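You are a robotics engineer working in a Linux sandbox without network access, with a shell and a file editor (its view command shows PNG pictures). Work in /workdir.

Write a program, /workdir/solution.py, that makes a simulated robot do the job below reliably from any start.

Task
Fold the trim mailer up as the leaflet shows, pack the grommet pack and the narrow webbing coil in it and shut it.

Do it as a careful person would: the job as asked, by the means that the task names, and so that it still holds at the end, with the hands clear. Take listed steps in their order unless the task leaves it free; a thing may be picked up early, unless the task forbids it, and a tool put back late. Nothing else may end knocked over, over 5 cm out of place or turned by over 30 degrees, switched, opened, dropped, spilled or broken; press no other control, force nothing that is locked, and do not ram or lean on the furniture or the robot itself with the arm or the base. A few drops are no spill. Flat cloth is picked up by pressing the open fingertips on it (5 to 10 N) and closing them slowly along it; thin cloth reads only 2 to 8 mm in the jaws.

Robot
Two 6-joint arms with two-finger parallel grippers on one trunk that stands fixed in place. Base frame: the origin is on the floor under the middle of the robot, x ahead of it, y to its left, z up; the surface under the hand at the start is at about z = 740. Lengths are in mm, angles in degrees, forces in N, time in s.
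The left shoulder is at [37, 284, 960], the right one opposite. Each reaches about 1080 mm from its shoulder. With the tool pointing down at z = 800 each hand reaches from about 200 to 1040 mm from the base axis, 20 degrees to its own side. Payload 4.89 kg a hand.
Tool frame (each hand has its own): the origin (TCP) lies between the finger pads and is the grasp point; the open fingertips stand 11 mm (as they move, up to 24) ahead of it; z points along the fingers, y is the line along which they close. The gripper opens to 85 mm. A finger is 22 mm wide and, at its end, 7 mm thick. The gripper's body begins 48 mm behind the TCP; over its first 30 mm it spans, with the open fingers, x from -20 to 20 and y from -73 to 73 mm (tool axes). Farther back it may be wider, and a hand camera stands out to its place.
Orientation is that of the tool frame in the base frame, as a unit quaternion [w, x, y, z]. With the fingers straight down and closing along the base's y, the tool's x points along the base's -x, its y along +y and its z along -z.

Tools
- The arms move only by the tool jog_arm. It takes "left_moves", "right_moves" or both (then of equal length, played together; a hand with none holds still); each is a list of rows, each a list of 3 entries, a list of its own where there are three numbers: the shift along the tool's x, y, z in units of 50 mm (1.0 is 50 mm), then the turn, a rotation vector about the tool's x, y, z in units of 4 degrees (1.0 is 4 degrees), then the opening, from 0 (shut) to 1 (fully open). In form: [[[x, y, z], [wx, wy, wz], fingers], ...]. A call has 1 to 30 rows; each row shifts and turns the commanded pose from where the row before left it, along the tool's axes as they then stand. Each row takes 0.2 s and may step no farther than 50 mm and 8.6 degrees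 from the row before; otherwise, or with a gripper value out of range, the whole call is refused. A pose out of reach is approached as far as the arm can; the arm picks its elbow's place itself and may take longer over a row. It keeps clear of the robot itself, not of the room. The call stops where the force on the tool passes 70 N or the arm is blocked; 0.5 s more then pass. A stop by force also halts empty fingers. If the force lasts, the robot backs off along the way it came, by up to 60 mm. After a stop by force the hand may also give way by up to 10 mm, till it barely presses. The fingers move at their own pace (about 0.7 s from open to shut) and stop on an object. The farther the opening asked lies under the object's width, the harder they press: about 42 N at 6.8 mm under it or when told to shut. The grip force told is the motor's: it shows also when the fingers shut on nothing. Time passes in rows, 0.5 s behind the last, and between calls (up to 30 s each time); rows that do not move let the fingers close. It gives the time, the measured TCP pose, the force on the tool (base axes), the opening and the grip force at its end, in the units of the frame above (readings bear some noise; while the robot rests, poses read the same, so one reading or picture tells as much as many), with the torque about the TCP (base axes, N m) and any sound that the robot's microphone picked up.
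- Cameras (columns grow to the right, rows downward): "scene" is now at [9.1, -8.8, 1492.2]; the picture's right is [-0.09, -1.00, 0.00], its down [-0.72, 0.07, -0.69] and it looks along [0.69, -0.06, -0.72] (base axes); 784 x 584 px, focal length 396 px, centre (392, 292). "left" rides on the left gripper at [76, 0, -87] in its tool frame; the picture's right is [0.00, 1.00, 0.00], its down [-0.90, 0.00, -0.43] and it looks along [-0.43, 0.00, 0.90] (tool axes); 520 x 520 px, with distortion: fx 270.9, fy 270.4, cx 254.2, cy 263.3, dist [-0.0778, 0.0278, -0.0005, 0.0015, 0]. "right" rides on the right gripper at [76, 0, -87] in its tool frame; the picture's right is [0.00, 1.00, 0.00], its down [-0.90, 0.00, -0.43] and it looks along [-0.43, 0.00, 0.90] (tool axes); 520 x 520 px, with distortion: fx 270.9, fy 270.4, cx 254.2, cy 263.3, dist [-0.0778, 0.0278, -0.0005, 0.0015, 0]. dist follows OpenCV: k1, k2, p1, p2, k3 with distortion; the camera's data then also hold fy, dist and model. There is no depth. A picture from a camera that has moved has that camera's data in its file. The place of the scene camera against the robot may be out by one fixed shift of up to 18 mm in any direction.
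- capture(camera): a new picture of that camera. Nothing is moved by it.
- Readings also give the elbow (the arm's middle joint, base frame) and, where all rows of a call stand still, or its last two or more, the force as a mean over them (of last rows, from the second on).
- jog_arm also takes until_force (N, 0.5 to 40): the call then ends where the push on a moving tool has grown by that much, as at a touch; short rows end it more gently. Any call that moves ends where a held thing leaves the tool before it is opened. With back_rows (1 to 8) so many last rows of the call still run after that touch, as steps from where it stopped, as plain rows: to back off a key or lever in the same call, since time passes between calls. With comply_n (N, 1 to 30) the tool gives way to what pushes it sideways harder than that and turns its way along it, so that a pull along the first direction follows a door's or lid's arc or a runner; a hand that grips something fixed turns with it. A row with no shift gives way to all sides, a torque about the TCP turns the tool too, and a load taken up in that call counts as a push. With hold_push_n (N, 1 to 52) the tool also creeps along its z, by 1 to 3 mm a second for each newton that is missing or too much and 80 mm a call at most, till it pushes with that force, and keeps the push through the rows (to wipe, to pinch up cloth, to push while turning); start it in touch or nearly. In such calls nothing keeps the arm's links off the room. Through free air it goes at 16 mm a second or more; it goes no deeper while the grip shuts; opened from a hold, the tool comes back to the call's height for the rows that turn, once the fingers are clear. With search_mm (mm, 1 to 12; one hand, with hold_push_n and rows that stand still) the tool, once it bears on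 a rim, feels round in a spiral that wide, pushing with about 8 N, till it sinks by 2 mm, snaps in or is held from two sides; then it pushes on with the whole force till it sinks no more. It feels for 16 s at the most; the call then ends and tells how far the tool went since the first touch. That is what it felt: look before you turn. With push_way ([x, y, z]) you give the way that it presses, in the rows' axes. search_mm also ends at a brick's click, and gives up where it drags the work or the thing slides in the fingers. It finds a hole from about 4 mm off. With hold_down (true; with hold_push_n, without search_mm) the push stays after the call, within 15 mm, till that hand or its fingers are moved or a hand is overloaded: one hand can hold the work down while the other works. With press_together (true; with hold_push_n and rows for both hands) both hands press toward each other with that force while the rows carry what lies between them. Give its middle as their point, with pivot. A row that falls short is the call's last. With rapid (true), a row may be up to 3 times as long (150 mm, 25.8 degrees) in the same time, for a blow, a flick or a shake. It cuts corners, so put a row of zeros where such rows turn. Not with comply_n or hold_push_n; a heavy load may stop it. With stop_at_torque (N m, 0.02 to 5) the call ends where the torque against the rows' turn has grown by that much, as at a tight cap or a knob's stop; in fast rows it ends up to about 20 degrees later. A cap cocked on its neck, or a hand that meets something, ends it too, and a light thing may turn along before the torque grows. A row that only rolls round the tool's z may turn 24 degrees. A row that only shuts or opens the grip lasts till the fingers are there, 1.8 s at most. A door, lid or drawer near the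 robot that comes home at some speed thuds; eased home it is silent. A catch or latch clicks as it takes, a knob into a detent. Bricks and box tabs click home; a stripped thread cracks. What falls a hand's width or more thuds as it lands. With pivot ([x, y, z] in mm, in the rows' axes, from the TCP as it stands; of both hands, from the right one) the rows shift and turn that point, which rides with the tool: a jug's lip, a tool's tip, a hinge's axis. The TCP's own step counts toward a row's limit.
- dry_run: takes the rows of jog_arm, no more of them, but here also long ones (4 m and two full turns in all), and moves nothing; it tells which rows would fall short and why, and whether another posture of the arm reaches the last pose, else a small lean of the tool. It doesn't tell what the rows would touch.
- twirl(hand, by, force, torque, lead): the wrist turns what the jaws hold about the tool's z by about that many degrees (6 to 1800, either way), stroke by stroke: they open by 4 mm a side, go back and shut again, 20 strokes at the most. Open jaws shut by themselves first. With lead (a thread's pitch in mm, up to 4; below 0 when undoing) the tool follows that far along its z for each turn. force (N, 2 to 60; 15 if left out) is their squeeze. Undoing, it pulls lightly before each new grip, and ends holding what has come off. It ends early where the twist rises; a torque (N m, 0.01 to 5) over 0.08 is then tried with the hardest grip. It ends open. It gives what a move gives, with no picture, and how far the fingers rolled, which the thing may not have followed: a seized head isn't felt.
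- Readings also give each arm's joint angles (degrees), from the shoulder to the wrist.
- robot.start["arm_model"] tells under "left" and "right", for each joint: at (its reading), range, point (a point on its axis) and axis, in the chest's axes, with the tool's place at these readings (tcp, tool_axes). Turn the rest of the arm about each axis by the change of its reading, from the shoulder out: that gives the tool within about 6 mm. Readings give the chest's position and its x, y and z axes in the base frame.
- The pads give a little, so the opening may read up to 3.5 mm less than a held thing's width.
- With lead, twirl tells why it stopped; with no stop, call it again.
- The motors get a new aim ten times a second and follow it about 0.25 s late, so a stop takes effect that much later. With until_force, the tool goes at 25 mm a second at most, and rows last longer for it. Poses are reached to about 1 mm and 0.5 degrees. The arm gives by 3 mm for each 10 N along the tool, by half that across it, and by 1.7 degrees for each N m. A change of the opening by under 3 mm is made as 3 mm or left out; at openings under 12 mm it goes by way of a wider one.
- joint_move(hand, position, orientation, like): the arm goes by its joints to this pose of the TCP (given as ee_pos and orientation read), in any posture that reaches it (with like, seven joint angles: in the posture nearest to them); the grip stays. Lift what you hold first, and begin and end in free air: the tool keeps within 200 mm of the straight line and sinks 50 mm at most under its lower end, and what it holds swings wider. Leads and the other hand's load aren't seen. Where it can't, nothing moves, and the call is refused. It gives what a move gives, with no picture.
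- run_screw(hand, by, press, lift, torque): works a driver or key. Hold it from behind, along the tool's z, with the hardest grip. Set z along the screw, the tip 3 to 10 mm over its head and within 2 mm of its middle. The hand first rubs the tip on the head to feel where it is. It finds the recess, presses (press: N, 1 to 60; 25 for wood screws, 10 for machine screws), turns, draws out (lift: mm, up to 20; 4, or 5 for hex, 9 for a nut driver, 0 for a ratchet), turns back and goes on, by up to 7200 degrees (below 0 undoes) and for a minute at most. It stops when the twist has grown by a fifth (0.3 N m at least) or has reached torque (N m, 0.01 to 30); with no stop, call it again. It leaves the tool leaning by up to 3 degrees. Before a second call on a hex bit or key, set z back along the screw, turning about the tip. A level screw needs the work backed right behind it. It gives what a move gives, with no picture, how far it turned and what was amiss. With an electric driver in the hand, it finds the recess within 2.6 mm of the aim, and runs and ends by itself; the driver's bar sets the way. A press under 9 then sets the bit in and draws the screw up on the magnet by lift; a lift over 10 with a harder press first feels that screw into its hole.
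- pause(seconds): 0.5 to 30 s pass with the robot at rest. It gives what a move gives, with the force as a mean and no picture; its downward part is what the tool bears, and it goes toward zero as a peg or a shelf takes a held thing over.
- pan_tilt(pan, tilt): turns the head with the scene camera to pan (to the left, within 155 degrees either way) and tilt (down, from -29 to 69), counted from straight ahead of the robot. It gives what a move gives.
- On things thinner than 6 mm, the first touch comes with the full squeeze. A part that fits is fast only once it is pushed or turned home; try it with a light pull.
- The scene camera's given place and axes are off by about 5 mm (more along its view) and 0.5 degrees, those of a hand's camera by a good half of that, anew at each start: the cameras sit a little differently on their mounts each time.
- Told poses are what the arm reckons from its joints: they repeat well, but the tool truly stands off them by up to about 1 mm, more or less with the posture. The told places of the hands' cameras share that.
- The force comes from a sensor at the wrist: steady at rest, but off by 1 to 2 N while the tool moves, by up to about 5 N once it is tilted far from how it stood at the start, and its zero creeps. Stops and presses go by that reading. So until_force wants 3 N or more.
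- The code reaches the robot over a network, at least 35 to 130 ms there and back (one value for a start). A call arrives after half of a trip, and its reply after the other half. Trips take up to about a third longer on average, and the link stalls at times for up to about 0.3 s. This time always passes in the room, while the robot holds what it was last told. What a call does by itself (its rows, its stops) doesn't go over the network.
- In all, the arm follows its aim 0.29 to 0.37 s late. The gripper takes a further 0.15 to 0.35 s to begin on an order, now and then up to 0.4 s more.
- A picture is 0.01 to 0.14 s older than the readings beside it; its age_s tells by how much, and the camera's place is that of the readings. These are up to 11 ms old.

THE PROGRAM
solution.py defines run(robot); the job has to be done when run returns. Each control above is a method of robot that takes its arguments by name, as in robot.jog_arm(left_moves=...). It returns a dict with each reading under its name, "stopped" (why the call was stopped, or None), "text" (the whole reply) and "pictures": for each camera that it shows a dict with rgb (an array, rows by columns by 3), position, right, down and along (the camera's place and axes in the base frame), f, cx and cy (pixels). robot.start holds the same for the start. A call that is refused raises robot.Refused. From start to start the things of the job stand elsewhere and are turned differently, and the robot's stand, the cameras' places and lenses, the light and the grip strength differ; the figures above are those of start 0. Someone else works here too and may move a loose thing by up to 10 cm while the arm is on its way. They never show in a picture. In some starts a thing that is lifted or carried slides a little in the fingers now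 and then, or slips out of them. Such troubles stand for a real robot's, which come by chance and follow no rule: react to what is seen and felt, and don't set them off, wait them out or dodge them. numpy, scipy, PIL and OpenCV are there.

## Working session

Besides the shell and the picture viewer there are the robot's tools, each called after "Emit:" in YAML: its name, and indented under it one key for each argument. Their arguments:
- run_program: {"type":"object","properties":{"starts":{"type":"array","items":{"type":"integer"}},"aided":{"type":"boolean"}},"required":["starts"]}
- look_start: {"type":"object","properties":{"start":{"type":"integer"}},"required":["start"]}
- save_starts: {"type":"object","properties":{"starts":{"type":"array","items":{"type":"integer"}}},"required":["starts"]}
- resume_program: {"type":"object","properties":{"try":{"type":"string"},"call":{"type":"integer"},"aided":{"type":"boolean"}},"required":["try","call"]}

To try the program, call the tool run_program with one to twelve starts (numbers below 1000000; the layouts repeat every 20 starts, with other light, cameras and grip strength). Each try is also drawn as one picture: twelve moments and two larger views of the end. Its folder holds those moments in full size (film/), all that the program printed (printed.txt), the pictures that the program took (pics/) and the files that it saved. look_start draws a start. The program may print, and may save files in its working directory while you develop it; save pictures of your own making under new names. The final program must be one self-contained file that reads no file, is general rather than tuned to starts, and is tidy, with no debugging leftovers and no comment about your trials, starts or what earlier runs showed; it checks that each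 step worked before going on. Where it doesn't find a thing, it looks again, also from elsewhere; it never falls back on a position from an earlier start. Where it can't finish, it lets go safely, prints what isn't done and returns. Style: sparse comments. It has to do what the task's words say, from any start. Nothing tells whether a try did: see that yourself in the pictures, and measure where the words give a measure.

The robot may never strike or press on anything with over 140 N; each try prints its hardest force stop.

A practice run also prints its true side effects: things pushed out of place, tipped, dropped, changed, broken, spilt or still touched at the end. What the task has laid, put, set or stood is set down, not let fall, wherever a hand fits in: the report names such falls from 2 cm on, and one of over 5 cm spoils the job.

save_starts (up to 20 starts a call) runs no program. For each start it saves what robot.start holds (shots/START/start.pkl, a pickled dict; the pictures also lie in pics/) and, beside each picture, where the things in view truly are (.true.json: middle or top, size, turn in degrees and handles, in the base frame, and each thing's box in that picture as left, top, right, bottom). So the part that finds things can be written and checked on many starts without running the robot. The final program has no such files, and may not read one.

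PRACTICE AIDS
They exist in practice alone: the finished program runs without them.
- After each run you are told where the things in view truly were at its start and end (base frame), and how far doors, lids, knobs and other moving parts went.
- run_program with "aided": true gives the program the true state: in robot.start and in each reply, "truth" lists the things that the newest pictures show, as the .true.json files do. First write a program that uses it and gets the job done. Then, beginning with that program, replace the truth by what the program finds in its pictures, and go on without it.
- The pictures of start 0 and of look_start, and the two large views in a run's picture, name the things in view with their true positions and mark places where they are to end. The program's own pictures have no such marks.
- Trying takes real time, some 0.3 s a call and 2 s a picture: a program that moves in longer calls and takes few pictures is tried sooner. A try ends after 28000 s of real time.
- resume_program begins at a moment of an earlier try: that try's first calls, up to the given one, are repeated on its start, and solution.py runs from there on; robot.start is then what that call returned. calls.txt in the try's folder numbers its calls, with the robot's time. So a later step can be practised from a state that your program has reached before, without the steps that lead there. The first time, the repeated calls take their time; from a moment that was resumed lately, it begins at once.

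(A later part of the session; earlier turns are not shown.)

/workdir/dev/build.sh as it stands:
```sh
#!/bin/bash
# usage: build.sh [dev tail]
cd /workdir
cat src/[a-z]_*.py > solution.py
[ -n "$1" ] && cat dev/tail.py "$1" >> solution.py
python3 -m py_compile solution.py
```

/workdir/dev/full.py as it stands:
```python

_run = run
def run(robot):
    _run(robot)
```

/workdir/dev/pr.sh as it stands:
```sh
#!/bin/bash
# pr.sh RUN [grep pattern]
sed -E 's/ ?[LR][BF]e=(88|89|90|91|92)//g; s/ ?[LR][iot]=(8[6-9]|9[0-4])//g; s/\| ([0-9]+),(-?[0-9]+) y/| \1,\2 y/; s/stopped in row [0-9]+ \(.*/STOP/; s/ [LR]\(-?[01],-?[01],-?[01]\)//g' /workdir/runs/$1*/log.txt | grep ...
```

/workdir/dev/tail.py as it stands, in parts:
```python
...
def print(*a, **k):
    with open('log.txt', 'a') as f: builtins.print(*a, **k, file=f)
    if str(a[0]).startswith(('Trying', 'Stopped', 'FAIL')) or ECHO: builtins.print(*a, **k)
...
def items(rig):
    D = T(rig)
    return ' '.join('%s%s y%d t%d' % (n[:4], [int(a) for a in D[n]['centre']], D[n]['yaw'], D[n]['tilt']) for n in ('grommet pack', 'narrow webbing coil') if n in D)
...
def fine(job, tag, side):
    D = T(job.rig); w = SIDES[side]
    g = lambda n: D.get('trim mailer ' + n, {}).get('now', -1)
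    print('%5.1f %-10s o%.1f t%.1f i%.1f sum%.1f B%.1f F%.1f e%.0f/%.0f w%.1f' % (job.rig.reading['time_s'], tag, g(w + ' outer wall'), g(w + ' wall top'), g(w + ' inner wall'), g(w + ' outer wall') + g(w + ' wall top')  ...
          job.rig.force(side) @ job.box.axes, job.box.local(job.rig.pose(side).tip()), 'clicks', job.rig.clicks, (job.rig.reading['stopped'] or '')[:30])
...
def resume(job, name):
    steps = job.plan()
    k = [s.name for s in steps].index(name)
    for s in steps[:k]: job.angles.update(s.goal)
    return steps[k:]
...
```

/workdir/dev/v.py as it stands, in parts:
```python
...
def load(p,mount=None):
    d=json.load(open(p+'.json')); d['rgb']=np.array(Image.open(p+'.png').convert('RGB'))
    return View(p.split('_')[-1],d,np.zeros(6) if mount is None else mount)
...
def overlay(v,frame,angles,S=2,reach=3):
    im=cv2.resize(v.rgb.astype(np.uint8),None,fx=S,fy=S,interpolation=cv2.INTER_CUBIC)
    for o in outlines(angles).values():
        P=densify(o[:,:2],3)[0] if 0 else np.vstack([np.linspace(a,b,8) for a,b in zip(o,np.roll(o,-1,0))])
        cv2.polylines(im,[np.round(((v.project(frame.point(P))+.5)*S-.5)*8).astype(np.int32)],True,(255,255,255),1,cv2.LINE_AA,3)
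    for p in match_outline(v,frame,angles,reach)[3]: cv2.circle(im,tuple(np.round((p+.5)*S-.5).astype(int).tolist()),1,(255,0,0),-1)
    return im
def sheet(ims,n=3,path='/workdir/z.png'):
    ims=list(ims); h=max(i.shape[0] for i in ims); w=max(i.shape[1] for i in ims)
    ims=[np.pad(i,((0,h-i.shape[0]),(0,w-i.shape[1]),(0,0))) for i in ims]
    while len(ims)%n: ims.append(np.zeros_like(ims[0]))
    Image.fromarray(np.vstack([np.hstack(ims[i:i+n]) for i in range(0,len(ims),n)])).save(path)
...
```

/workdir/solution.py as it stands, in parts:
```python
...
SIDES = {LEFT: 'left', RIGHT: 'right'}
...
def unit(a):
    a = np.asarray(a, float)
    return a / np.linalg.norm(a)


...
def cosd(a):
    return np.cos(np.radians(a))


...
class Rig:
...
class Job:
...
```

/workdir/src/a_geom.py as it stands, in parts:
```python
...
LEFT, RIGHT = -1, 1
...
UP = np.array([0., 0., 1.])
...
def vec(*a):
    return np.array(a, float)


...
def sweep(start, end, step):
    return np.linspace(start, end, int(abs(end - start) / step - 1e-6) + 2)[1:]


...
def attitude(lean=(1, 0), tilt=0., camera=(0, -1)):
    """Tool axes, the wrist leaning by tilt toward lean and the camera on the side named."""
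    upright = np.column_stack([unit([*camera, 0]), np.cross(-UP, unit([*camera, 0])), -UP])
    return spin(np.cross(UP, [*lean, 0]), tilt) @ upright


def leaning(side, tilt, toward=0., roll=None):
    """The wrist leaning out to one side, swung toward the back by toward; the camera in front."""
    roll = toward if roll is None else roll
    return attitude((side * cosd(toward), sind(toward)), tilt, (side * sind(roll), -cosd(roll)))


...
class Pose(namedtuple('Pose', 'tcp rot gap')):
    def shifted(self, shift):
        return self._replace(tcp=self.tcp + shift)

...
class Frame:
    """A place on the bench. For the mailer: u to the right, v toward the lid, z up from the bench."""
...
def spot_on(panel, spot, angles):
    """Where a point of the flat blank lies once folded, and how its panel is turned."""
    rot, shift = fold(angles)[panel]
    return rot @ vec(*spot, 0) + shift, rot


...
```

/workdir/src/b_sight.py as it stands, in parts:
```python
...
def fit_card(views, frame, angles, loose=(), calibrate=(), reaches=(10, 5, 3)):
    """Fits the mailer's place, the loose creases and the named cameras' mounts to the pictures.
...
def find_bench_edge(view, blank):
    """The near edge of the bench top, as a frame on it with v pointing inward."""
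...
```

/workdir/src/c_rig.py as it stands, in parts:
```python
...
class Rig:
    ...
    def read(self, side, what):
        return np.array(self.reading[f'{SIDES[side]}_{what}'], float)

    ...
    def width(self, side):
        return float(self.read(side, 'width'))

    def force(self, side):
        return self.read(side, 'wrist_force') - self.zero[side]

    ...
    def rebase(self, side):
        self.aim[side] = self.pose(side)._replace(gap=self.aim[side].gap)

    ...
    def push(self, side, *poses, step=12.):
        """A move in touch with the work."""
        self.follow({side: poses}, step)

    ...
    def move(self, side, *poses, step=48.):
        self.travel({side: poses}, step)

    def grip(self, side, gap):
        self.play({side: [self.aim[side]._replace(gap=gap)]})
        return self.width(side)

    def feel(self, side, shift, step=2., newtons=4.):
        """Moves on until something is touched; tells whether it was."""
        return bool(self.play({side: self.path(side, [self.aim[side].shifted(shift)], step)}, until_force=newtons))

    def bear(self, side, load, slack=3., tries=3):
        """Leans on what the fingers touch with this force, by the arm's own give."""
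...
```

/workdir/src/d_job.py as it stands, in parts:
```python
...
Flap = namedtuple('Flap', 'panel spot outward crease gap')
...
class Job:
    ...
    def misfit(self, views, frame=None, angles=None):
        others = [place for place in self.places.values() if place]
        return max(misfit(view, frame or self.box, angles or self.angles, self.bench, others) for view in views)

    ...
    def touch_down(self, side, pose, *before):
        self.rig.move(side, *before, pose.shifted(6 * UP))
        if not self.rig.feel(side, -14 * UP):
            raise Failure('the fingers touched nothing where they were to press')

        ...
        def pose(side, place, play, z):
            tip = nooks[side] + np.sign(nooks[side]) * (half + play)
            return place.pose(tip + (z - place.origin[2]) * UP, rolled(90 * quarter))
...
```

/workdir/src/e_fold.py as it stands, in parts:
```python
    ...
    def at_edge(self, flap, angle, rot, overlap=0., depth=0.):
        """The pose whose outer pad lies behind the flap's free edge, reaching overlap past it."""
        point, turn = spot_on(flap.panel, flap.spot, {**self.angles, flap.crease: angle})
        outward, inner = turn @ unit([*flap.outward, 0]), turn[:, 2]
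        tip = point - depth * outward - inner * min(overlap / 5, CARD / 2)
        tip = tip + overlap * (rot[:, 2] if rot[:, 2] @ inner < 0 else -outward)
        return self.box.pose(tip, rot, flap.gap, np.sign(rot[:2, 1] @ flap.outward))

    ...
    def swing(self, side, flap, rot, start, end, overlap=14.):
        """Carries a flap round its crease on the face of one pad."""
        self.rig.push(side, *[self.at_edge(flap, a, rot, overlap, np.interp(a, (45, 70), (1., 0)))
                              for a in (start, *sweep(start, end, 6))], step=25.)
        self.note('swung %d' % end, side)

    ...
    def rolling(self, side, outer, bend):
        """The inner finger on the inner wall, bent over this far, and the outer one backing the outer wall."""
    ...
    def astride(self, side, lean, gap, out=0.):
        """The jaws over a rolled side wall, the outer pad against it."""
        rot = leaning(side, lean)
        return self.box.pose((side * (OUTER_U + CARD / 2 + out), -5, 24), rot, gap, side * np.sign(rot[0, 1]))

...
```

```bash
cd /workdir; for r in 201 203 204; do echo == $r; dev/pr.sh 049_start$r | grep -B1 -E 'DONE square the walls' | head -1;  dev/pr.sh 049_start$r | grep -E 'surveyed' | tail -1; dev/pr.sh 049_start$r | grep -m1 'roll 150'; t=$(dev/pr.sh 049_start$r | grep -m1 'roll 150' | cut -d' ' -f1); grep " $t s" runs/049_start$r/calls.txt; done; ls runs/049_start202/pics | head -20; cat dev/v.py; cat dev/e1.py
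```

```text
== 201
238.8 fit [583.   2.] -90.8 {'back': 82, 'front': 85} 67 [0.0] | B=83 F=83 | 586,2 y-90 | R(3,-2,32)   
 30.6 surveyed [634.3  -1.4 738.7] -92.0 716 0.1 |  g828,-299,748 n876,176,748 | 635,-1 y-92 |   
260.6 roll 150 | B=83 F=83 LBe=94 LFe=94 Li=66 Lt=85 | 587,2 y-90 | L(-1,0,2) R(2,-2,33) [-81.5  -5.8  27.8]  
139 260.6 s jog_arm
== 203
247.2 fit [589.3   2.4] -89.6 {'back': 82, 'front': 85} 69 [0.0] | B=83 F=83 | 591,1 y-89 | R(2,-3,31)   
 32.7 surveyed [636.9   1.  739.7] -90.1 750 0.0 |  g851,-490,748 n878,192,748 | 637,0 y-90 |   
268.7 roll 150 | B=84 F=84 Li=60 | 591,1 y-89 | L(1,0,2) R(2,-3,32) [-81.3  -4.6  27.2]  
139 268.7 s jog_arm
== 204
330.2 fit [590.3   1.8] -88.8 {'back': 82, 'front': 85} 68 [0.0] | B=83 F=82 | 592,1 y-89 | R(2,-4,31)   
122.8 surveyed [635.7   0.6 739.3] -89.7 748 0.0 |  g925,-329,748 n741,373,748 | 636,1 y-90 |   
351.4 roll 150 | B=84 F=84 Li=60 | 592,1 y-89 | L(-0,-0,2) R(1,-2,31) [-81.5  -4.7  27.1]  
200 351.4 s jog_arm
000_left.json
000_left.png
000_right.json
000_right.png
000_scene.json
000_scene.png
003_scene.json
003_scene.png
005_left.json
005_left.png
006_right.json
006_right.png
009_left.json
009_left.png
010_right.json
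010_right.png
013_scene.json
013_scene.png
015_left.json
015_left.png
import json,pickle,time,sys,glob
from PIL import Image
for f in ('a_geom','b_sight'): exec(open('/workdir/src/%s.py'%f).read())
np.set_printoptions(suppress=True,linewidth=170,precision=2)
def load(p,mount=None):
    d=json.load(open(p+'.json')); d['rgb']=np.array(Image.open(p+'.png').convert('RGB'))
    return View(p.split('_')[-1],d,np.zeros(6) if mount is None else mount)
def truth(i):
    return {t['name']:t for t in json.load(open('/workdir/shots/%d/pics/000_scene.true.json'%i))['things']}
def overlay(v,frame,angles,S=2,reach=3):
    im=cv2.resize(v.rgb.astype(np.uint8),None,fx=S,fy=S,interpolation=cv2.INTER_CUBIC)
    for o in outlines(angles).values():
        P=densify(o[:,:2],3)[0] if 0 else np.vstack([np.linspace(a,b,8) for a,b in zip(o,np.roll(o,-1,0))])
        cv2.polylines(im,[np.round(((v.project(frame.point(P))+.5)*S-.5)*8).astype(np.int32)],True,(255,255,255),1,cv2.LINE_AA,3)
    for p in match_outline(v,frame,angles,reach)[3]: cv2.circle(im,tuple(np.round((p+.5)*S-.5).astype(int).tolist()),1,(255,0,0),-1)
    return im
def sheet(ims,n=3,path='/workdir/z.png'):
    ims=list(ims); h=max(i.shape[0] for i in ims); w=max(i.shape[1] for i in ims)
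    ims=[np.pad(i,((0,h-i.shape[0]),(0,w-i.shape[1]),(0,0))) for i in ims]
    while len(ims)%n: ims.append(np.zeros_like(ims[0]))
    Image.fromarray(np.vstack([np.hstack(ims[i:i+n]) for i in range(0,len(ims),n)])).save(path)
def loc(f):
    d=pickle.load(open(glob.glob('/workdir/runs/'+f.replace('/','*/loc')+'.pkl')[0] if not f.startswith('/') else f,'rb'))
    d['vs']=[View(n,dict(rgb=rgb,position=place,right=axes[:,0],down=axes[:,1],along=axes[:,2],f=focal[0],fy=focal[1],cx=centre[0],cy=centre[1],dist=dist),mount) for n,mount,rgb,place,axes,focal,centre,dist in d['views']]
    d['F']=Frame(*d['frame'])
    return d

@guarded
def run(job, rig):
    s29(job); side = RIGHT; self = job; job.box = Frame([593.8, 1.6, 739.4], -88.7)
    steps = resume(job, 'roll the right wall'); job.angles.update(front=88, back=88); job.holder = LEFT
    rig.aim[side] = job.rolling(side, 90, 150); rig.zero[side] = rig.read(side, 'wrist_force') - job.box.axes @ vec(3, 2, 0)
    self.pinch_side(side)
```

```bash
cd /workdir; cat > dev/t20.py <<'E'
exec(open('dev/v.py').read())
F=Frame([691.3,-112.5,740],-114.1)
vs=[load('runs/049_start202/pics/'+n) for n in ('005_left','006_right','009_left','010_right')]
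F,_,s=fit_card(vs,F,{},calibrate=('left','right'))
b=None
for v in vs:
    e=find_bench_edge(v,F); print(e and (e.origin,e.yaw)); b=b or e
print([round(misfit(v,F,{},b),1) for v in vs])
sheet([overlay(v,F,{},S=1) for v in vs]+[np.dstack([v.blue*255,v.warm*255,v.bench*255]).astype(np.uint8) for v in vs],4)
E
python3 dev/t20.py
```

```text
(array([550.19,   0.  , 740.  ]), np.float64(-89.78774244594102))
(array([556.71,   0.  , 740.  ]), np.float64(-89.99706399086134))
(array([554.98,   0.  , 740.  ]), np.float64(-90.06247736804673))
(array([553.36,   0.  , 740.  ]), np.float64(-89.92230297776493))
[3.8, 0.0, 20.2, 4.6]
```

View /workdir/z.png

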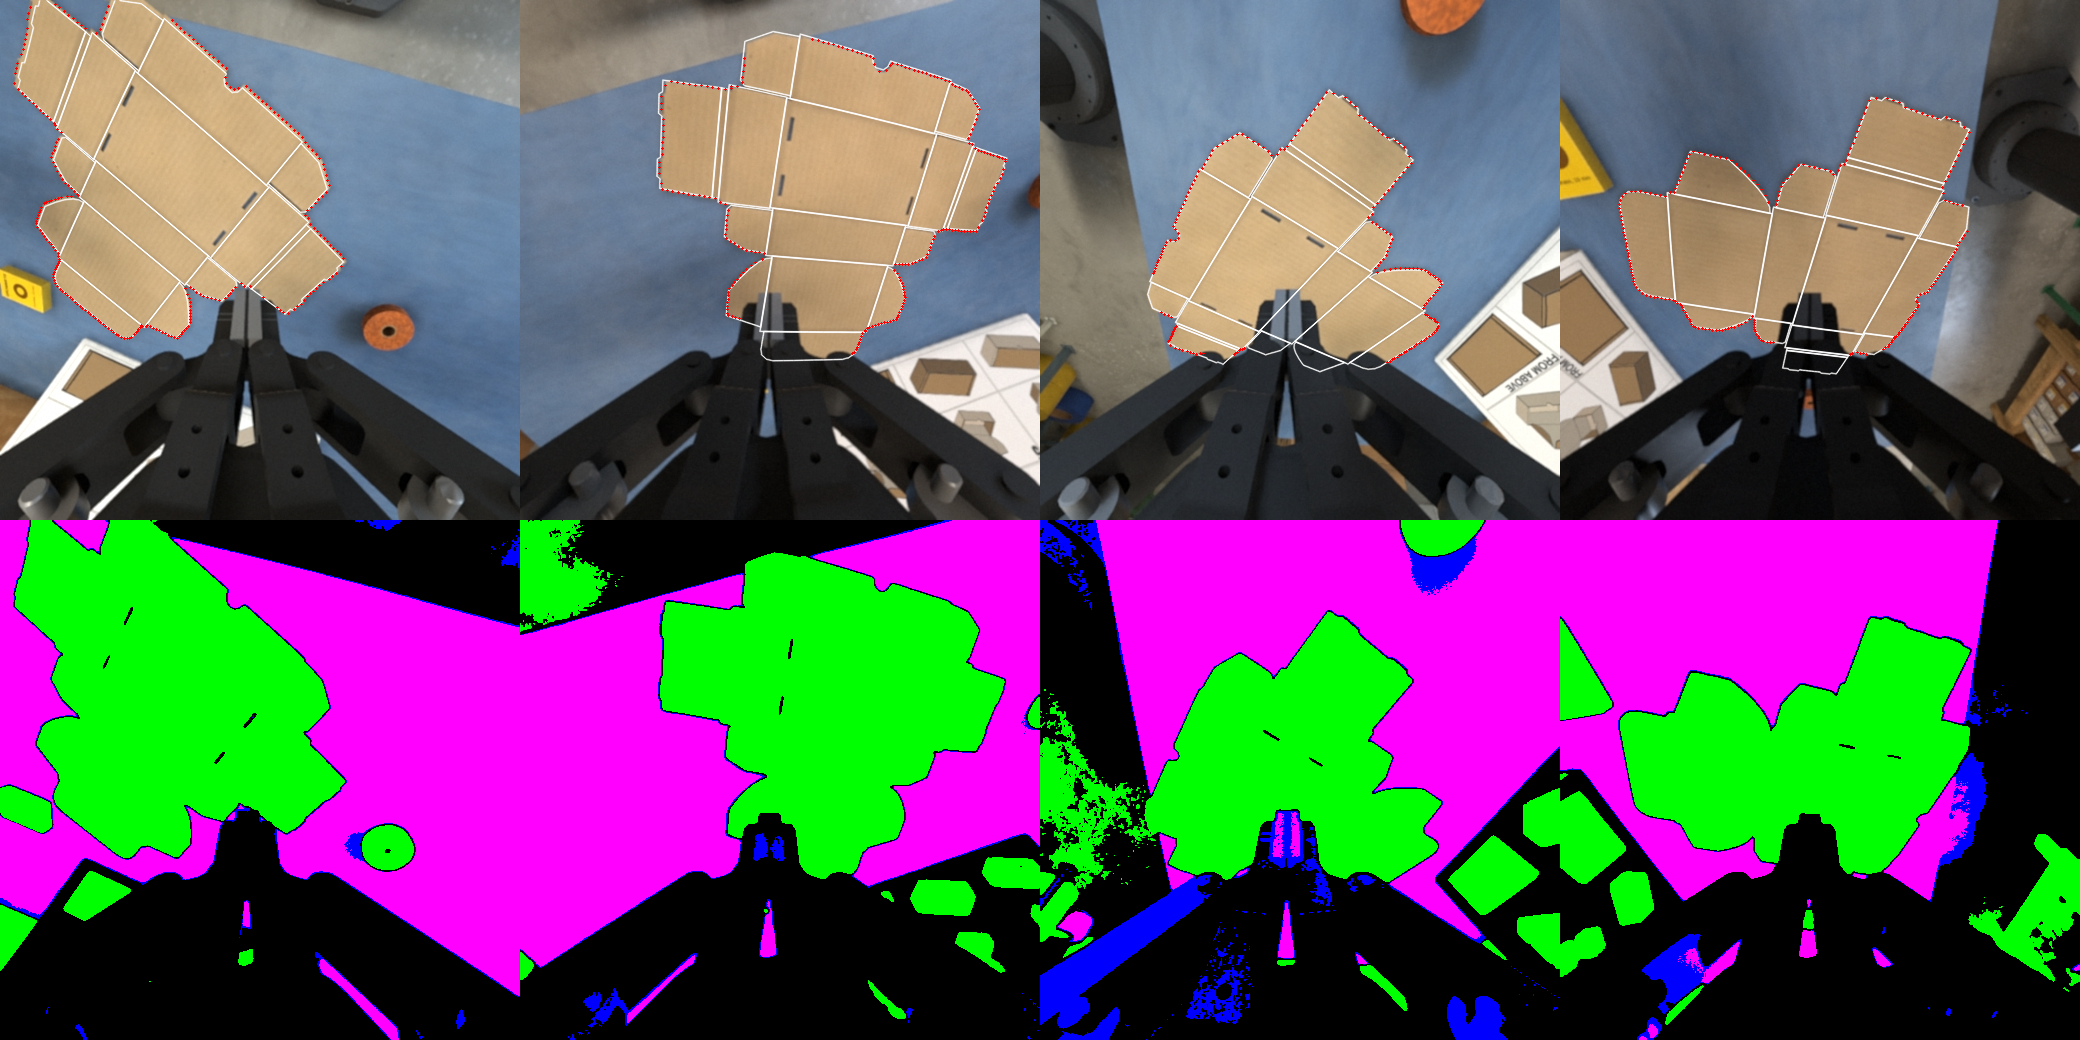

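```bash
cd /workdir
cat >> dev/tail.py <<'E'
def sroll(job):
    t = round(job.rig.reading['time_s'])
    o, y, f = {261: ([583., 2., 738.7], -90.8, (-1, 0, 2)), 269: ([589.3, 2.4, 739.7], -89.6, (1, 0, 2)), 351: ([590.3, 1.8, 739.3], -88.8, (0, 0, 2))}[t]
    job.box = Frame(o, y); job.bench = Frame([553, 0, o[2]], -90)
    resume(job, 'roll the left wall'); job.holder = RIGHT
    job.rig.aim[LEFT] = job.rolling(LEFT, 90, 150); job.rig.zero[LEFT] = job.rig.read(LEFT, 'wrist_force') - job.box.axes @ vec(*f)
E
cat > dev/e1.py <<'E'

@guarded
def run(job, rig):
    self = job
    if rig.reading['time_s'] < 100:
        job.box = Frame([643., -2.5, 739.2], -86.6)
        print(rig.reading['text'][:1500]); print(rig.reading.keys())
        flap, rot = Flap(('wing', RIGHT), (113, 209.5), (0, 1), 'back', 60.), attitude((0, 1), 25, (1, 0))
        print(rig.pose(RIGHT).tcp, self.at_edge(flap, 6.5, rot, 14, -10).tcp)
        self.swing(RIGHT, flap, rot, 6.5, 60)
        print(rig.reading['text'][:1500])
        print(rig.robot.dry_run(right_moves=[[[0,1,0],[0,0,0],.5]]*2))
        print(rig.robot.dry_run(right_moves=[[[0,-1,0],[0,0,0],.5]]*2))
        return
    sroll(job); side = LEFT
    rig.push(side, self.astride(side, 0, 26), self.astride(side, -3, 23, 1.2))
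    rig.push(side, self.astride(side, -3, 21, 1.2)._replace(gap=0.)); fine(job, 'pinch', side)
    for lean in (1, 4, 7, 10):
        if rig.width(side) < 12: break
        rig.push(side, self.astride(side, lean, rig.width(side), max(lean, 0) / 3)._replace(gap=0.)); fine(job, 'out %d' % lean, side)
    rig.push(side, self.astride(side, 0, 10)._replace(gap=0.)); fine(job, 'up', side)
    print('grip', rig.read(side, 'gripper_force'))
    for k in range(8):
        rig.push(side, rig.aim[side].shifted(-2 * UP)); fine(job, 'down %d' % k, side)
        if rig.force(side)[2] > 45: break
    rig.rebase(side)
    rig.grip(side, 24); fine(job, 'open', side)
    top = self.box.pose((side * 88, -5, 63), leaning(side, 0))
    rig.move(side, rig.aim[side].shifted(55 * UP))
    self.touch_down(side, top, top.shifted(10 * UP)); fine(job, 'top', side)
    rig.bear(side, -30 * UP, tries=4); fine(job, 'seated', side)
E
dev/build.sh dev/e1.py
```

```text
(no output)
```

Emit:
resume_program:
  try: "049_start207"
  call: 46
  aided: true

```text
start 207: the program ran to its end; ended at 67 s after 3 calls; force stops 0; side effects: to box is still touched; picture: runs/050_start207/film.png
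truly, at the start (base frame, mm): trim mailer middle [709.0, 98.0, 741.0], turned -57.0 degrees; grommet pack middle [955.0, -186.0, 748.0], turned -112.0 degrees; trim mailer inside top [712.0, 100.0, 743.0], turned -57.0 degrees; narrow webbing coil middle [813.0, 382.0, 748.0], turned 9.0 degrees; trim mailer left inner wall middle [607.0, 254.0, 741.0], turned to 0.0 degrees (shut 90.0, open 0.0); trim mailer left wall top middle [624.0, 227.0, 741.0], turned to 0.0 degrees (shut 90.0, open 0.0); trim mailer left outer wall middle [642.0, 200.0, 741.0], turned to -0.0 degrees (shut 90.0, open 0.0); trim mailer left front ear middle [576.0, 148.0, 741.0], turned to -0.0 degrees (shut 90.0, open 0.0); trim mailer left back ear middle [717.0, 240.0, 741.0], turned to 0.0 degrees (shut 90.0, open 0.0); trim mailer left lid wing middle [795.0, 277.0, 741.0], turned to 0.0 degrees (shut 90.0, open 0.0); trim mailer front wall middle [637.0, 51.0, 741.0], turned to 0.0 degrees (shut 90.0, open 0.0); trim mailer back wall middle [781.0, 144.0, 741.0], turned to -0.0 degrees (shut 90.0, open 0.0)
truly, at the end (base frame, mm): trim mailer middle [644.0, -3.0, 741.0], turned -87.0 degrees; grommet pack middle [955.0, -186.0, 748.0], turned -112.0 degrees; trim mailer inside top [648.0, -3.0, 743.0], turned -87.0 degrees; narrow webbing coil middle [813.0, 382.0, 748.0], turned 9.0 degrees; trim mailer right lid wing middle [818.0, -96.0, 763.0], turned to 1.2 degrees (shut 90.0, open 0.0); trim mailer front wall middle [559.0, -8.0, 742.0], turned to 0.1 degrees (shut 90.0, open 0.0); trim mailer right front ear middle [567.0, -122.0, 742.0], turned to 0.0 degrees (shut 90.0, open 0.0); trim mailer right back ear middle [735.0, -112.0, 747.0], turned to 0.1 degrees (shut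 90.0, open 0.0); trim mailer lid middle [811.0, 7.0, 763.0], turned to 0.4 degrees (shut 90.0, open 0.0); trim mailer tuck flap middle [890.0, 12.0, 778.0], turned to -0.0 degrees (shut 90.0, open 0.0); trim mailer right outer wall middle [652.0, -125.0, 742.0], turned to 0.0 degrees (shut 90.0, open 0.0); trim mailer left front ear middle [553.0, 107.0, 742.0], turned to 0.0 degrees (shut 90.0, open 0.0); trim mailer back wall middle [729.0, 2.0, 747.0], turned to 10.5 degrees (shut 90.0, open 0.0); trim mailer left outer wall middle [637.0, 120.0, 742.0], turned to 0.0 degrees (shut 90.0, open 0.0); trim mailer right wall top middle [654.0, -157.0, 742.0], turned to 0.0 degrees (shut 90.0, open 0.0); trim mailer left wall top middle [635.0, 152.0, 742.0], turned to 0.0 degrees (shut 90.0, open 0.0)
truly, parts that move: trim mailer left inner wall turns from 90 (shut) to 0 (open) degrees: 0 at the start, 0 to 0 on the way, 0 at the end; trim mailer left wall top turns from 90 (shut) to 0 (open) degrees: 0 at the start, 0 to 0 on the way, 0 at the end; trim mailer left outer wall turns from 90 (shut) to 0 (open) degrees: -0 at the start, -0 to -0 on the way, 0 at the end; trim mailer left front ear turns from 90 (shut) to 0 (open) degrees: -0 at the start, -0 to -0 on the way, 0 at the end; trim mailer left back ear turns from 90 (shut) to 0 (open) degrees: 0 at the start, 0 to 0.1 on the way, 0.1 at the end; trim mailer left lid wing turns from 90 (shut) to 0 (open) degrees: 0 at the start, 0 to 0 on the way, 0 at the end; trim mailer front wall turns from 90 (shut) to 0 (open) degrees: 0 at the start, -0.1 to 0.1 on the way, 0.1 at the end; trim mailer back wall turns from 90 (shut) to 0 (open) degrees: -0 at the start, -0 to 32.7 on the way, 10.5 at the end
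6.0, 16.0], 'yaw': 9.0, 'tilt': 0, 'foot_top_z': [740.0, 756.0]}, {'name': 'trim mailer right lid wing', 'centre': [818.0, -96.0, 763.0], 'handles': [[831.0, -115.0, 766.0]], 'moves': 'turns', 'axis': [-0.98, -0.06, -0.19], 'pivot': [815.0, -75.0, 762.0], 'now': 1.2, 'shut_open': [90.0, 0.0]}, {'name': 'trim mailer front wall', 'centre': [559.0, -8.0, 742.0], 'moves': 'turns', 'axis': [-0.06, 1.0, 0.0], 'pivot': [588.0, -6.0, 741.0], 'now': 0.1, 'shut_open': [90.0, 0.0]}, {'name': 'trim mailer right front ear', 'centre': [567.0, -122.0, 742.0], 'handles': [[572.0, -142.0, 742.0]], 'moves': 'turns', 'axis': [-1.0, -0.06, 0.0], 'pivot': [564.0, -98.0, 742.0], 'now': 0.0, 'shut_open': [90.0, 0.0]}, {'name': 'trim mailer right back ear', 'centre': [735.0, -112.0, 747.0], 'handles': [[732.0, -132.0, 746.0]], 'moves': 'turns', 'axis': [-0.98, -0.06, -0.18], 'pivot': [735.0, -87.0, 747.0], 'now': 0.1, 'shut_open': [90.0, 0.0]}, {'name': 'trim mailer lid', 'centre': [811.0, 7.0, 763.0], 'moves': 'turns', 'axis': [0.06, -1.0, 0.0], 'pivot': [758.0, 4.0, 752.0], 'now': 0.4, 'shut_open': [90.0, 0.0]}, {'name': 'trim mailer tuck flap', 'centre': [890.0, 12.0, 778.0], 'handles': [[907.0, 13.0, 781.0]], 'moves': 'turns', 'axis': [0.06, -1.0, 0.0], 'pivot': [865.0, 11.0, 773.0], 'now': -0.0, 'shut_open': [90.0, 0.0]}, {'name': 'trim mailer right outer wall', 'centre': [652.0, -125.0, 742.0], 'moves': 'turns', 'axis': [-1.0, -0.06, 0.0], 'pivot': [650.0, -96.0, 741.0], 'now': 0.0, 'shut_open': [90.0, 0.0]}, {'name': 'trim mailer left front ear', 'centre': [553.0, 107.0, 742.0], 'handles': [[556.0, 127.0, 742.0]], 'moves': 'turns', 'axis': [1.0, 0.06, 0.0], 'pivot': [553.0, 82.0, 742.0], 'now': 0.0, 'shut_open': [90.0, 0.0]}, {'name': 'trim mailer back wall', 'centre': [729.0, 2.0, 747.0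], 'moves': 'turns', 'axis': [0.06, -1.0, 0.0], 'pivot': [701.0, 1.0, 742.0], 'now': 10.5, 'shut_open': [90.0, 0.0]}, {'name': 'trim mailer left outer wall', 'centre': [637.0, 120.0, 742.0], 'moves': 'turns', 'axis': [1.0, 0.06, 0.0], 'pivot': [639.0, 90.0, 741.0], 'now': 0.0, 'shut_open': [90.0, 0.0]}, {'name': 'trim mailer right wall top', 'centre': [654.0, -157.0, 742.0], 'moves': 'turns', 'axis': [-1.0, -0.06, 0.0], 'pivot': [653.0, -154.0, 742.0], 'now': 0.0, 'shut_open': [90.0, 0.0]}, {'name': 'trim mailer left wall top', 'centre': [635.0, 152.0, 742.0], 'moves': 'turns', 'axis': [1.0, 0.06, 0.0], 'pivot': [635.0, 148.0, 742.0], 'now': 0.0, 'shut_open': [90.0, 0.0]}], 'pictures': {}}
```

Emit:
resume_program:
  try: "049_start204"
  call: 200
  aided: true

```text
start 204: the program ran to its end; ended at 376 s after 20 calls; force stops 0; side effects: to box is still touched; to box left roll is still touched; picture: runs/051_start204/film.png
truly, at the start (base frame, mm): trim mailer middle [796.0, 55.0, 741.0], turned 159.0 degrees; grommet pack middle [925.0, -329.0, 748.0], turned 6.0 degrees; trim mailer inside top [795.0, 51.0, 743.0], turned 159.0 degrees; narrow webbing coil middle [871.0, 224.0, 748.0], turned -90.0 degrees; trim mailer tuck flap middle [709.0, -179.0, 741.0], turned to -0.0 degrees (shut 90.0, open 0.0); trim mailer right lid wing middle [640.0, -69.0, 741.0], turned to 0.0 degrees (shut 90.0, open 0.0); trim mailer lid middle [737.0, -104.0, 741.0], turned to -0.0 degrees (shut 90.0, open 0.0); trim mailer right front ear middle [719.0, 174.0, 741.0], turned to -0.0 degrees (shut 90.0, open 0.0); trim mailer right inner wall middle [622.0, 120.0, 741.0], turned to 0.0 degrees (shut 90.0, open 0.0); trim mailer right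 wall top middle [651.0, 109.0, 741.0], turned to 0.0 degrees (shut 90.0, open 0.0); trim mailer right outer wall middle [682.0, 98.0, 741.0], turned to -0.0 degrees (shut 90.0, open 0.0); trim mailer left lid wing middle [833.0, -141.0, 741.0], turned to 0.0 degrees (shut 90.0, open 0.0); trim mailer right back ear middle [659.0, 16.0, 741.0], turned to 0.0 degrees (shut 90.0, open 0.0); trim mailer back wall middle [766.0, -26.0, 741.0], turned to -0.0 degrees (shut 90.0, open 0.0); trim mailer front wall middle [826.0, 134.0, 741.0], turned to 0.0 degrees (shut 90.0, open 0.0); trim mailer left back ear middle [874.0, -65.0, 741.0], turned to 0.0 degrees (shut 90.0, open 0.0)
truly, at the end (base frame, mm): trim mailer middle [592.0, 1.0, 741.0], turned -89.0 degrees; grommet pack middle [925.0, -329.0, 748.0], turned 6.0 degrees; trim mailer inside top [596.0, 1.0, 743.0], turned -89.0 degrees; narrow webbing coil middle [741.0, 373.0, 748.0], turned -75.0 degrees; trim mailer left wall top middle [591.0, 90.0, 799.0], turned to 93.8 degrees (shut 90.0, open 0.0); trim mailer left inner wall middle [591.0, 87.0, 770.0], turned to 86.6 degrees (shut 90.0, open 0.0); trim mailer left outer wall middle [591.0, 94.0, 771.0], turned to 90.4 degrees (shut 90.0, open 0.0); trim mailer back wall middle [650.0, 2.0, 771.0], turned to 87.9 degrees (shut 90.0, open 0.0); trim mailer left front ear middle [558.0, 90.0, 770.0], turned to 90.0 degrees (shut 90.0, open 0.0); trim mailer front wall middle [535.0, 0.0, 770.0], turned to 87.9 degrees (shut 90.0, open 0.0); trim mailer left back ear middle [623.0, 91.0, 770.0], turned to 90.0 degrees (shut 90.0, open 0.0); trim mailer left lid wing middle [651.0, 105.0, 855.0], turned to 0.1 degrees (shut 90.0, open 0.0); trim mailer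 right back ear middle [627.0, -89.0, 770.0], turned to 88.3 degrees (shut 90.0, open 0.0); trim mailer right front ear middle [561.0, -89.0, 770.0], turned to 90.8 degrees (shut 90.0, open 0.0); trim mailer lid middle [652.0, 2.0, 854.0], turned to 0.3 degrees (shut 90.0, open 0.0); trim mailer right outer wall middle [595.0, -122.0, 742.0], turned to 0.0 degrees (shut 90.0, open 0.0)
truly, parts that move: trim mailer tuck flap turns from 90 (shut) to 0 (open) degrees: -0 at the start, -0 to -0 on the way, 0 at the end; trim mailer right lid wing turns from 90 (shut) to 0 (open) degrees: 0 at the start, 0 to 6.9 on the way, 1.3 at the end; trim mailer lid turns from 90 (shut) to 0 (open) degrees: -0 at the start, -1.2 to 14.7 on the way, 0.3 at the end; trim mailer right front ear turns from 90 (shut) to 0 (open) degrees: -0 at the start, -8.2 to 158.8 on the way, 90.8 at the end; trim mailer right inner wall turns from 90 (shut) to 0 (open) degrees: 0 at the start, 0 to 0 on the way, -0 at the end; trim mailer right wall top turns from 90 (shut) to 0 (open) degrees: 0 at the start, 0 to 0 on the way, 0 at the end; trim mailer right outer wall turns from 90 (shut) to 0 (open) degrees: -0 at the start, -0.2 to 0.1 on the way, 0 at the end; trim mailer left lid wing turns from 90 (shut) to 0 (open) degrees: 0 at the start, 0 to 0.2 on the way, 0.1 at the end
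355.4 pinch      o90.7 t72.0 i98.7 sum261.4 B84.1 F83.7 e93/93 w15.6 [-5.8 -0.2  4.4] [-86.3  -4.4  24.4] clicks 0 
356.9 out 1      o89.9 t70.8 i109.3 sum270.0 B83.5 F82.8 e90/90 w9.1 [-6.3  2.4  1.9] [-89.1  -4.6  24.6] clicks 0 
357.9 up         o89.9 t71.2 i108.9 sum270.0 B83.5 F82.7 e90/90 w9.1 [0.3 1.8 2.6] [-89.2  -4.6  24.5] clicks 0 
grip 17.7
358.8 down 0     o89.9 t71.3 i108.8 sum270.0 B83.5 F82.7 e90/90 w9.1 [0.2 1.2 4.7] [-89.2  -4.6  24.5] clicks 0 
359.8 down 1     o89.9 t71.4 i108.7 sum270.0 B83.5 F82.7 e90/90 w9.1 [-0.2  1.1  8.7] [-89.2  -4.6  24.5] clicks 0 
360.7 down 2     o89.9 t71.6 i108.5 sum270.0 B83.5 F82.7 e90/90 w9.1 [-0.9 -0.2 14.1] [-89.2  -4.5  24.5] clicks 0 
361.6 down 3     o89.9 t72.4 i107.8 sum270.1 B83.5 F82.8 e90/90 w9.1 [-1.8 -2.8 20.5] [-89.3  -4.5  24.3] clicks 0 
362.6 down 4     o89.9 t77.6 i102.7 sum270.2 B83.5 F82.9 e90/90 w9.6 [-2.3 -3.5 22.8] [-89.3  -4.6  23.8] clicks 0 
363.5 down 5     o89.9 t81.0 i99.4 sum270.3 B85.2 F84.8 e90/90 w9.6 [-2.6 -4.3 25.9] [-89.3  -4.2  22.7] clicks 2 
364.5 down 6     o89.9 t82.5 i97.9 sum270.3 B87.4 F87.4 e90/90 w9.6 [-2.6 -3.7 26. ] [-89.   -3.7  20.9] clicks 2 
365.4 down 7     o89.9 t82.7 i97.7 sum270.3 B87.5 F87.5 e90/90 w9.6 [-2.4 -3.8 25.5] [-89.3  -3.5  18.9] clicks 2 
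367.6 open       o89.5 t81.8 i97.4 sum268.7 B87.6 F87.7 e90/90 w23.5 [-1.3  0.8 -0.3] [-89.4  -3.2  19.4] clicks 2 
371.9 top        o89.6 t81.8 i97.4 sum268.8 B87.9 F87.8 e90/90 w0.0 [0.  0.3 0. ] [-87.1  -5.4  61.6] clicks 2 stopped in row 7 (left hand): 
376.1 seated     o90.4 t93.8 i86.6 sum270.8 B87.9 F87.9 e90/90 w0.0 [-1.  -3.2 30.6] [-86.2  -5.6  59.8] clicks 2
```

```bash
cd /workdir; cut -c1-700 runs/050_start207/log.txt | head -70; python3 - <<'E'
import pickle
d=pickle.load(open('/workdir/shots/7/start.pkl','rb'))
import json
print(json.dumps(d['arm_model']['right']))
E
```

```text
time_s: 65.6
left_ee_pos: [583.8, -16.9, 763.3]
left_orientation: [0.496, -0.028, 0.868, 0.01]
left_wrist_force: [-3.5, 3.5, 31.5]
left_still pressing with: 32.9
left_moment: [-0.05, -0.04, 0.01]
left_width: 0.0
left_gripper_force: 10.1
left_joint angles: [40.7, 58.0, 0.0, 106.0, 214.7, 126.6, 26.6]
left_elbow: [329.0, 179.7, 1184.8]
right_ee_pos: [840.0, -102.3, 783.6]
right_orientation: [-0.12, -0.671, 0.723, 0.117]
right_wrist_force: [-0.8, 0.2, 1.9]
right_moment: [0.0, -0.18, 0.0]
right_width: 60.8
right_gripper_force: 0.1
right_joint angles: [11.7, 83.3, 0.0, 1.8, 66.1, 85.7, -74.7]
right_elbow: [472.0, -327.0, 1010.0]
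right hand out of reach, approached as far as the arm can: row 3 (row 3: joint 3 at its end (1 is at the shoulder); short by 8.0 mm and 7.0 degrees)
right joints allow a turn about the tool's z of: [250.0, -100.0]
chest position: [-0.6, 0.3, 960.0]
chest axes: [[1.0, 0.0, 0.0007], [0.0, 1.0, -0.0001], [-0.0007, 0.0001, 1.0]]
head pan, tilt: [0.1, 45.9]
dict_keys(['stopped', 'text', 'time_s', 'left_ee_pos', 'left_orientation', 'left_wrist_force', 'left_still pressing with', 'left_moment', 'left_width', 'left_gripper_force', 'left_joint angles', 'left_elbow', 'right_ee_pos', 'right_orientation', 'right_wrist_force', 'right_moment', 'right_width', 'right_gripper_force', 'right_joint angles', 'right_elbow', 'right hand out of reach, approached as far as the arm can', "right joints allow a turn about the tool's z of", 'chest position', 'chest axes', 'head pan, tilt', 'truth', 'pictures', 'arm_model'])
[ 840.  -102.3  783.6] [ 842.9 -103.8  775. ]
 66.6 swung 60 | B=10 | 644,-3 y-87 | L(-3,-4,32) R(0,-1,2) [111.6 181.8  24.5]  
time_s: 66.6
left_ee_pos: [583.9, -16.9, 763.3]
left_orientation: [0.496, -0.028, 0.868, 0.01]
left_wrist_force: [-3.7, 3.2, 31.9]
left_still pressing with: 32.9
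left_moment: [-0.03, -0.06, 0.04]
left_width: 0.0
left_gripper_force: 9.7
left_joint angles: [40.7, 58.0, 0.0, 106.0, 214.7, 126.6, 26.6]
left_elbow: [329.0, 179.7, 1184.8]
right_ee_pos: [837.6, -103.3, 781.5]
right_orientation: [-0.124, -0.676, 0.716, 0.122]
right_wrist_force: [-1.3, -0.4, 1.9]
right_moment: [0.08, -0.26, -0.04]
right_width: 60.8
right_gripper_force: 0.1
right_joint angles: [11.7, 82.8, 0.0, 3.1, 66.3, 85.6, -75.8]
right_elbow: [471.1, -328.1, 1013.9]
right hand out of reach, approached as far as the arm can: row 1 (row 1: joint 3 at its end (1 is at the shoulder); short by 4.0 mm and 4.0 degrees)
right joints allow a turn about the tool's z of: [250.0, -100.0]
chest position: [-0.6, 0.3, 960.0]
chest axes: [[1.0, 0.0, 0.0007], [0.0, 1.0, -0.0001], [-0.0007, 0.0001, 1.0]]
head pan, tilt: [0.1, 45.9]
{'stopped': None, 'text': 'every row is in reach', 'every row is in reach': '', 'truth': [{'name': 'trim mailer', 'centre': [644.0, -3.0, 741.0], 'size': [186.0, 113.0, 3.0], 'yaw': -87.0, 'tilt': 0, 'foot_top_z': [740.0, 743.0]}, {'name': 'grommet pack', 'centre': [955.0, -186.0, 748.0], 'size': [52.0, 80.0, 17.0], 'yaw': -112.0, 'tilt': 0, 'foot_top_z': [740.0, 757.0]}, {'name': 'trim mailer inside', 'top': [648.0, -3.0, 743.0], 'size': [142.0, 86.0], 'yaw': -87.0}, {'name': 'narrow webbing coil', 'centre': [813.0, 382.0, 748.0], 'size': [56.0, 56.0, 16.0], 'yaw': 9.0, 'tilt': 0, 'foot_top_z': [740.0, 756.0]}, {'name': 'trim mailer right lid wing', 'centre': [818.0, -96.0, 763.0], 'handles
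{'stopped': None, 'text': 'right hand would fall short: row 1, 2 (row 1: joint 3 at its end (1 is at the shoulder); short by 48.0 mm and 0.0 degrees; no clear posture reaches the last pose from here)', 'right hand would fall short': 'row 1, 2 (row 1: joint 3 at its end (1 is at the shoulder); short by 48.0 mm and 0.0 degrees; no clear posture reaches the last pose from here)', 'truth': [{'name': 'trim mailer', 'centre': [644.0, -3.0, 741.0], 'size': [186.0, 113.0, 3.0], 'yaw': -87.0, 'tilt': 0, 'foot_top_z': [740.0, 743.0]}, {'name': 'grommet pack', 'centre': [955.0, -186.0, 748.0], 'size': [52.0, 80.0, 17.0], 'yaw': -112.0, 'tilt': 0, 'foot_top_z': [740.0, 757.0]}, {'name': 'trim mailer ins
{"at": [-43.73, -17.73, 0.0, 103.49, 85.36, 89.99, -43.67], "range": [[-170.0, 170.0], [-95.0, 112.0], [0.0, 0.0], [2.0, 164.0], [-66.0, 273.0], [-170.0, 170.0], [-175.0, 175.0]], "point": [[60.0, -420.0, 0.0], [155.4, -320.3, 0.0], [155.4, -320.3, 0.0], [-28.7, -325.5, 404.8], [253.8, -595.7, 433.8], [341.6, -503.9, 433.8], [413.3, -572.5, 333.1]], "axis": [[0.0, 0.0, 1.0], [0.6913, 0.7226, 0.0], [0.0, 0.0, 0.0], [0.6913, 0.7226, 0.0], [-0.6913, -0.7226, 0.0], [-0.7226, 0.6912, 0.0071], [-0.005, 0.0051, -1.0]], "slides": [false, false, false, false, false, false, false], "tcp": [412.6, -571.8, 191.0], "tool_axes": [[-1.0, 0.0011, 0.005], [0.0011, 1.0, 0.0051], [-0.005, 0.0051, -1.0]]}
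```

```bash
cd /workdir; cat >> dev/tail.py <<'E'
def margin(side, pose):
    S = vec(60, -side * 420, 960); z = pose.rot[:, 2]; W = pose.tcp - 242 * z - S
    r = np.hypot(*W[:2]); phi = np.arctan2(W[1], W[0]) - OFFSIGN[side] * np.arcsin(min(134 / r, 1))
    e, a2 = vec(np.cos(phi), np.sin(phi), 0), vec(-np.sin(phi), np.cos(phi), 0)
    a5 = unit(np.cross(z, a2)); p = W - 99.3 * a5
    return 836.5 - np.hypot(p @ e, p[2])
OFFSIGN = {1: 1, -1: 1}
_play = Rig.play
def play(self, paths, **o):
    for side, path in paths.items():
        m = min(margin(side, p) for p in path)
        if m < 35: print('margin', side, round(m))
    r = _play(self, paths, **o)
    if 'out of reach' in self.reading['text']: print('FAIL reach', [l for l in self.reading['text'].split('\n') if 'out of reach' in l][0][-110:])
    return r
Rig.play = play
E
dev/build.sh dev/full.py; cat > dev/t21.py <<'E'
import sys; sys.path.insert(0,'/workdir')
from solution import *
import builtins, pickle; print=builtins.print
d=pickle.load(open('/workdir/shots/7/start.pkl','rb'))
print(d['arm_model']['left'])
class R: start=d
job=Job(R); rig=job.rig
for s in SIDES:
    el=rig.read(s,'joint angles')[3]; print(s, margin(s,rig.pose(s)), 836.7-np.sqrt(444.7**2+392**2+2*444.7*392*cosd(el)))
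for x,yaw in ((636,-90),(644,-87)):
    job.box=Frame([x,0,740],yaw)
    flap=Flap(('wing', RIGHT), (113, 209.5), (0, 1), 'back', 60.)
    for lean in (25,20,15):
        for out in ((0,1),(.33,.94),(.6,.8)):
            rot=attitude(out,lean,(1,0))
            print(x,yaw,lean,out,[round(margin(RIGHT,job.at_edge(flap,a,rot,14,dp))) for a,dp in ((6.5,-10),(6.5,1),(20,1),(40,1))])
    corner = flap._replace(spot=(111, 206.4), outward=(.33, .94))
    print('pry', margin(RIGHT,job.at_edge(corner,0,attitude(corner.outward, 12, (.94, -.33)),depth=-8).shifted(70*UP)))
E
python3 dev/t21.py
```

```text
{'at': [-11.41, 16.42, 0.0, 87.83, 104.23, 89.99, -11.43], 'range': [[-170.0, 170.0], [-95.0, 112.0], [0.0, 0.0], [2.0, 164.0], [-66.0, 273.0], [-170.0, 170.0], [-175.0, 175.0]], 'point': [[60.0, 420.0, 0.0], [87.3, 284.7, 0.0], [87.3, 284.7, 0.0], [179.1, 436.9, 407.7], [551.6, 512.1, 311.2], [576.7, 387.6, 311.2], [674.7, 407.3, 211.2]], 'axis': [[0.0, 0.0, -1.0], [-0.1978, 0.9802, 0.0], [0.0, 0.0, 0.0], [-0.1978, 0.9802, 0.0], [0.1978, -0.9802, 0.0], [0.9802, 0.1978, -0.0002], [0.0001, 0.0002, 1.0]], 'slides': [False, False, False, False, False, False, False], 'tcp': [674.7, 407.3, 69.1], 'tool_axes': [[-1.0, 0.0004, 0.0001], [0.0004, 1.0, -0.0002], [-0.0001, -0.0002, -1.0]]}
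-1 246.782881248202 232.7084437496195
1 329.407372217683 317.05341066496874
636 -90 25 (0, 1) [9, 19, 23, 39]
636 -90 25 (0.33, 0.94) [28, 38, 42, 59]
636 -90 25 (0.6, 0.8) [54, 65, 69, 87]
636 -90 20 (0, 1) [32, 42, 46, 62]
636 -90 20 (0.33, 0.94) [47, 58, 62, 79]
636 -90 20 (0.6, 0.8) [69, 79, 83, 101]
636 -90 15 (0, 1) [55, 65, 69, 86]
636 -90 15 (0.33, 0.94) [67, 77, 81, 98]
636 -90 15 (0.6, 0.8) [83, 93, 97, 114]
pry 67.0050355041102
644 -87 25 (0, 1) [-10, 1, 5, 22]
644 -87 25 (0.33, 0.94) [8, 19, 23, 40]
644 -87 25 (0.6, 0.8) [33, 44, 48, 66]
644 -87 20 (0, 1) [14, 25, 28, 45]
644 -87 20 (0.33, 0.94) [28, 39, 43, 60]
644 -87 20 (0.6, 0.8) [49, 59, 63, 81]
644 -87 15 (0, 1) [37, 48, 52, 69]
644 -87 15 (0.33, 0.94) [48, 59, 63, 80]
644 -87 15 (0.6, 0.8) [64, 74, 78, 96]
pry 49.348310802587434
```

```bash
cd /workdir; sed -i 's/return 836.5 - np.hypot/return 817 - np.hypot/' dev/tail.py; grep -E ' (61\.8|68\.6) s' runs/049_start200/calls.txt; cat > dev/e1.py <<'E'

@guarded
def run(job, rig):
    self = job; side = RIGHT
    job.box = Frame([640.6, -4.1, 739.3], -87.4); job.holder = LEFT
    flap = Flap(('wing', RIGHT), (111, 206.4), (.33, .94), 'back', 60.)
    rot = attitude(flap.outward, 12, (.94, -.33)); newtons = 7.
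    rig, outward = self.rig, unit([*flap.outward, 0])
    start = self.at_edge(flap, 0, rot, depth=-8)
    self.touch_down(side, start, start.shifted(70 * UP)); self.note('table', side)
    rig.feel(side, self.box.axes @ (-16 * outward + .2 * UP), step=1.5)
    miss = rig.aim[side].tcp - self.at_edge(flap, 0, rot).tcp
    self.note('edge', side, miss)
    depth, last = 0., 0.
    for angle in (0, 4, 45):
        turn = spot_on(flap.panel, flap.spot, {flap.crease: last})[1]
        bearing = rig.force(side) @ self.box.axes @ turn @ outward
        depth += np.clip(.3 * (newtons * cosd(2 * last) - bearing), -1., 2.)
        rig.push(side, *[self.at_edge(flap, a, rot, depth=depth).shifted(miss) for a in sweep(last, angle, 4)], step=12.)
        last = angle
        self.note('pry %d %.1f %.1f' % (angle, depth, bearing), side)
    rig.push(side, *[self.at_edge(flap, a, rot, depth=depth).shifted(miss) for a in sweep(45, 14, 8)],
             self.at_edge(flap, 12, rot, depth=-12), step=25.)
    self.note('pried')
E
dev/build.sh dev/e1.py
```

```text
46 61.8 s jog_arm
49 68.6 s jog_arm
```

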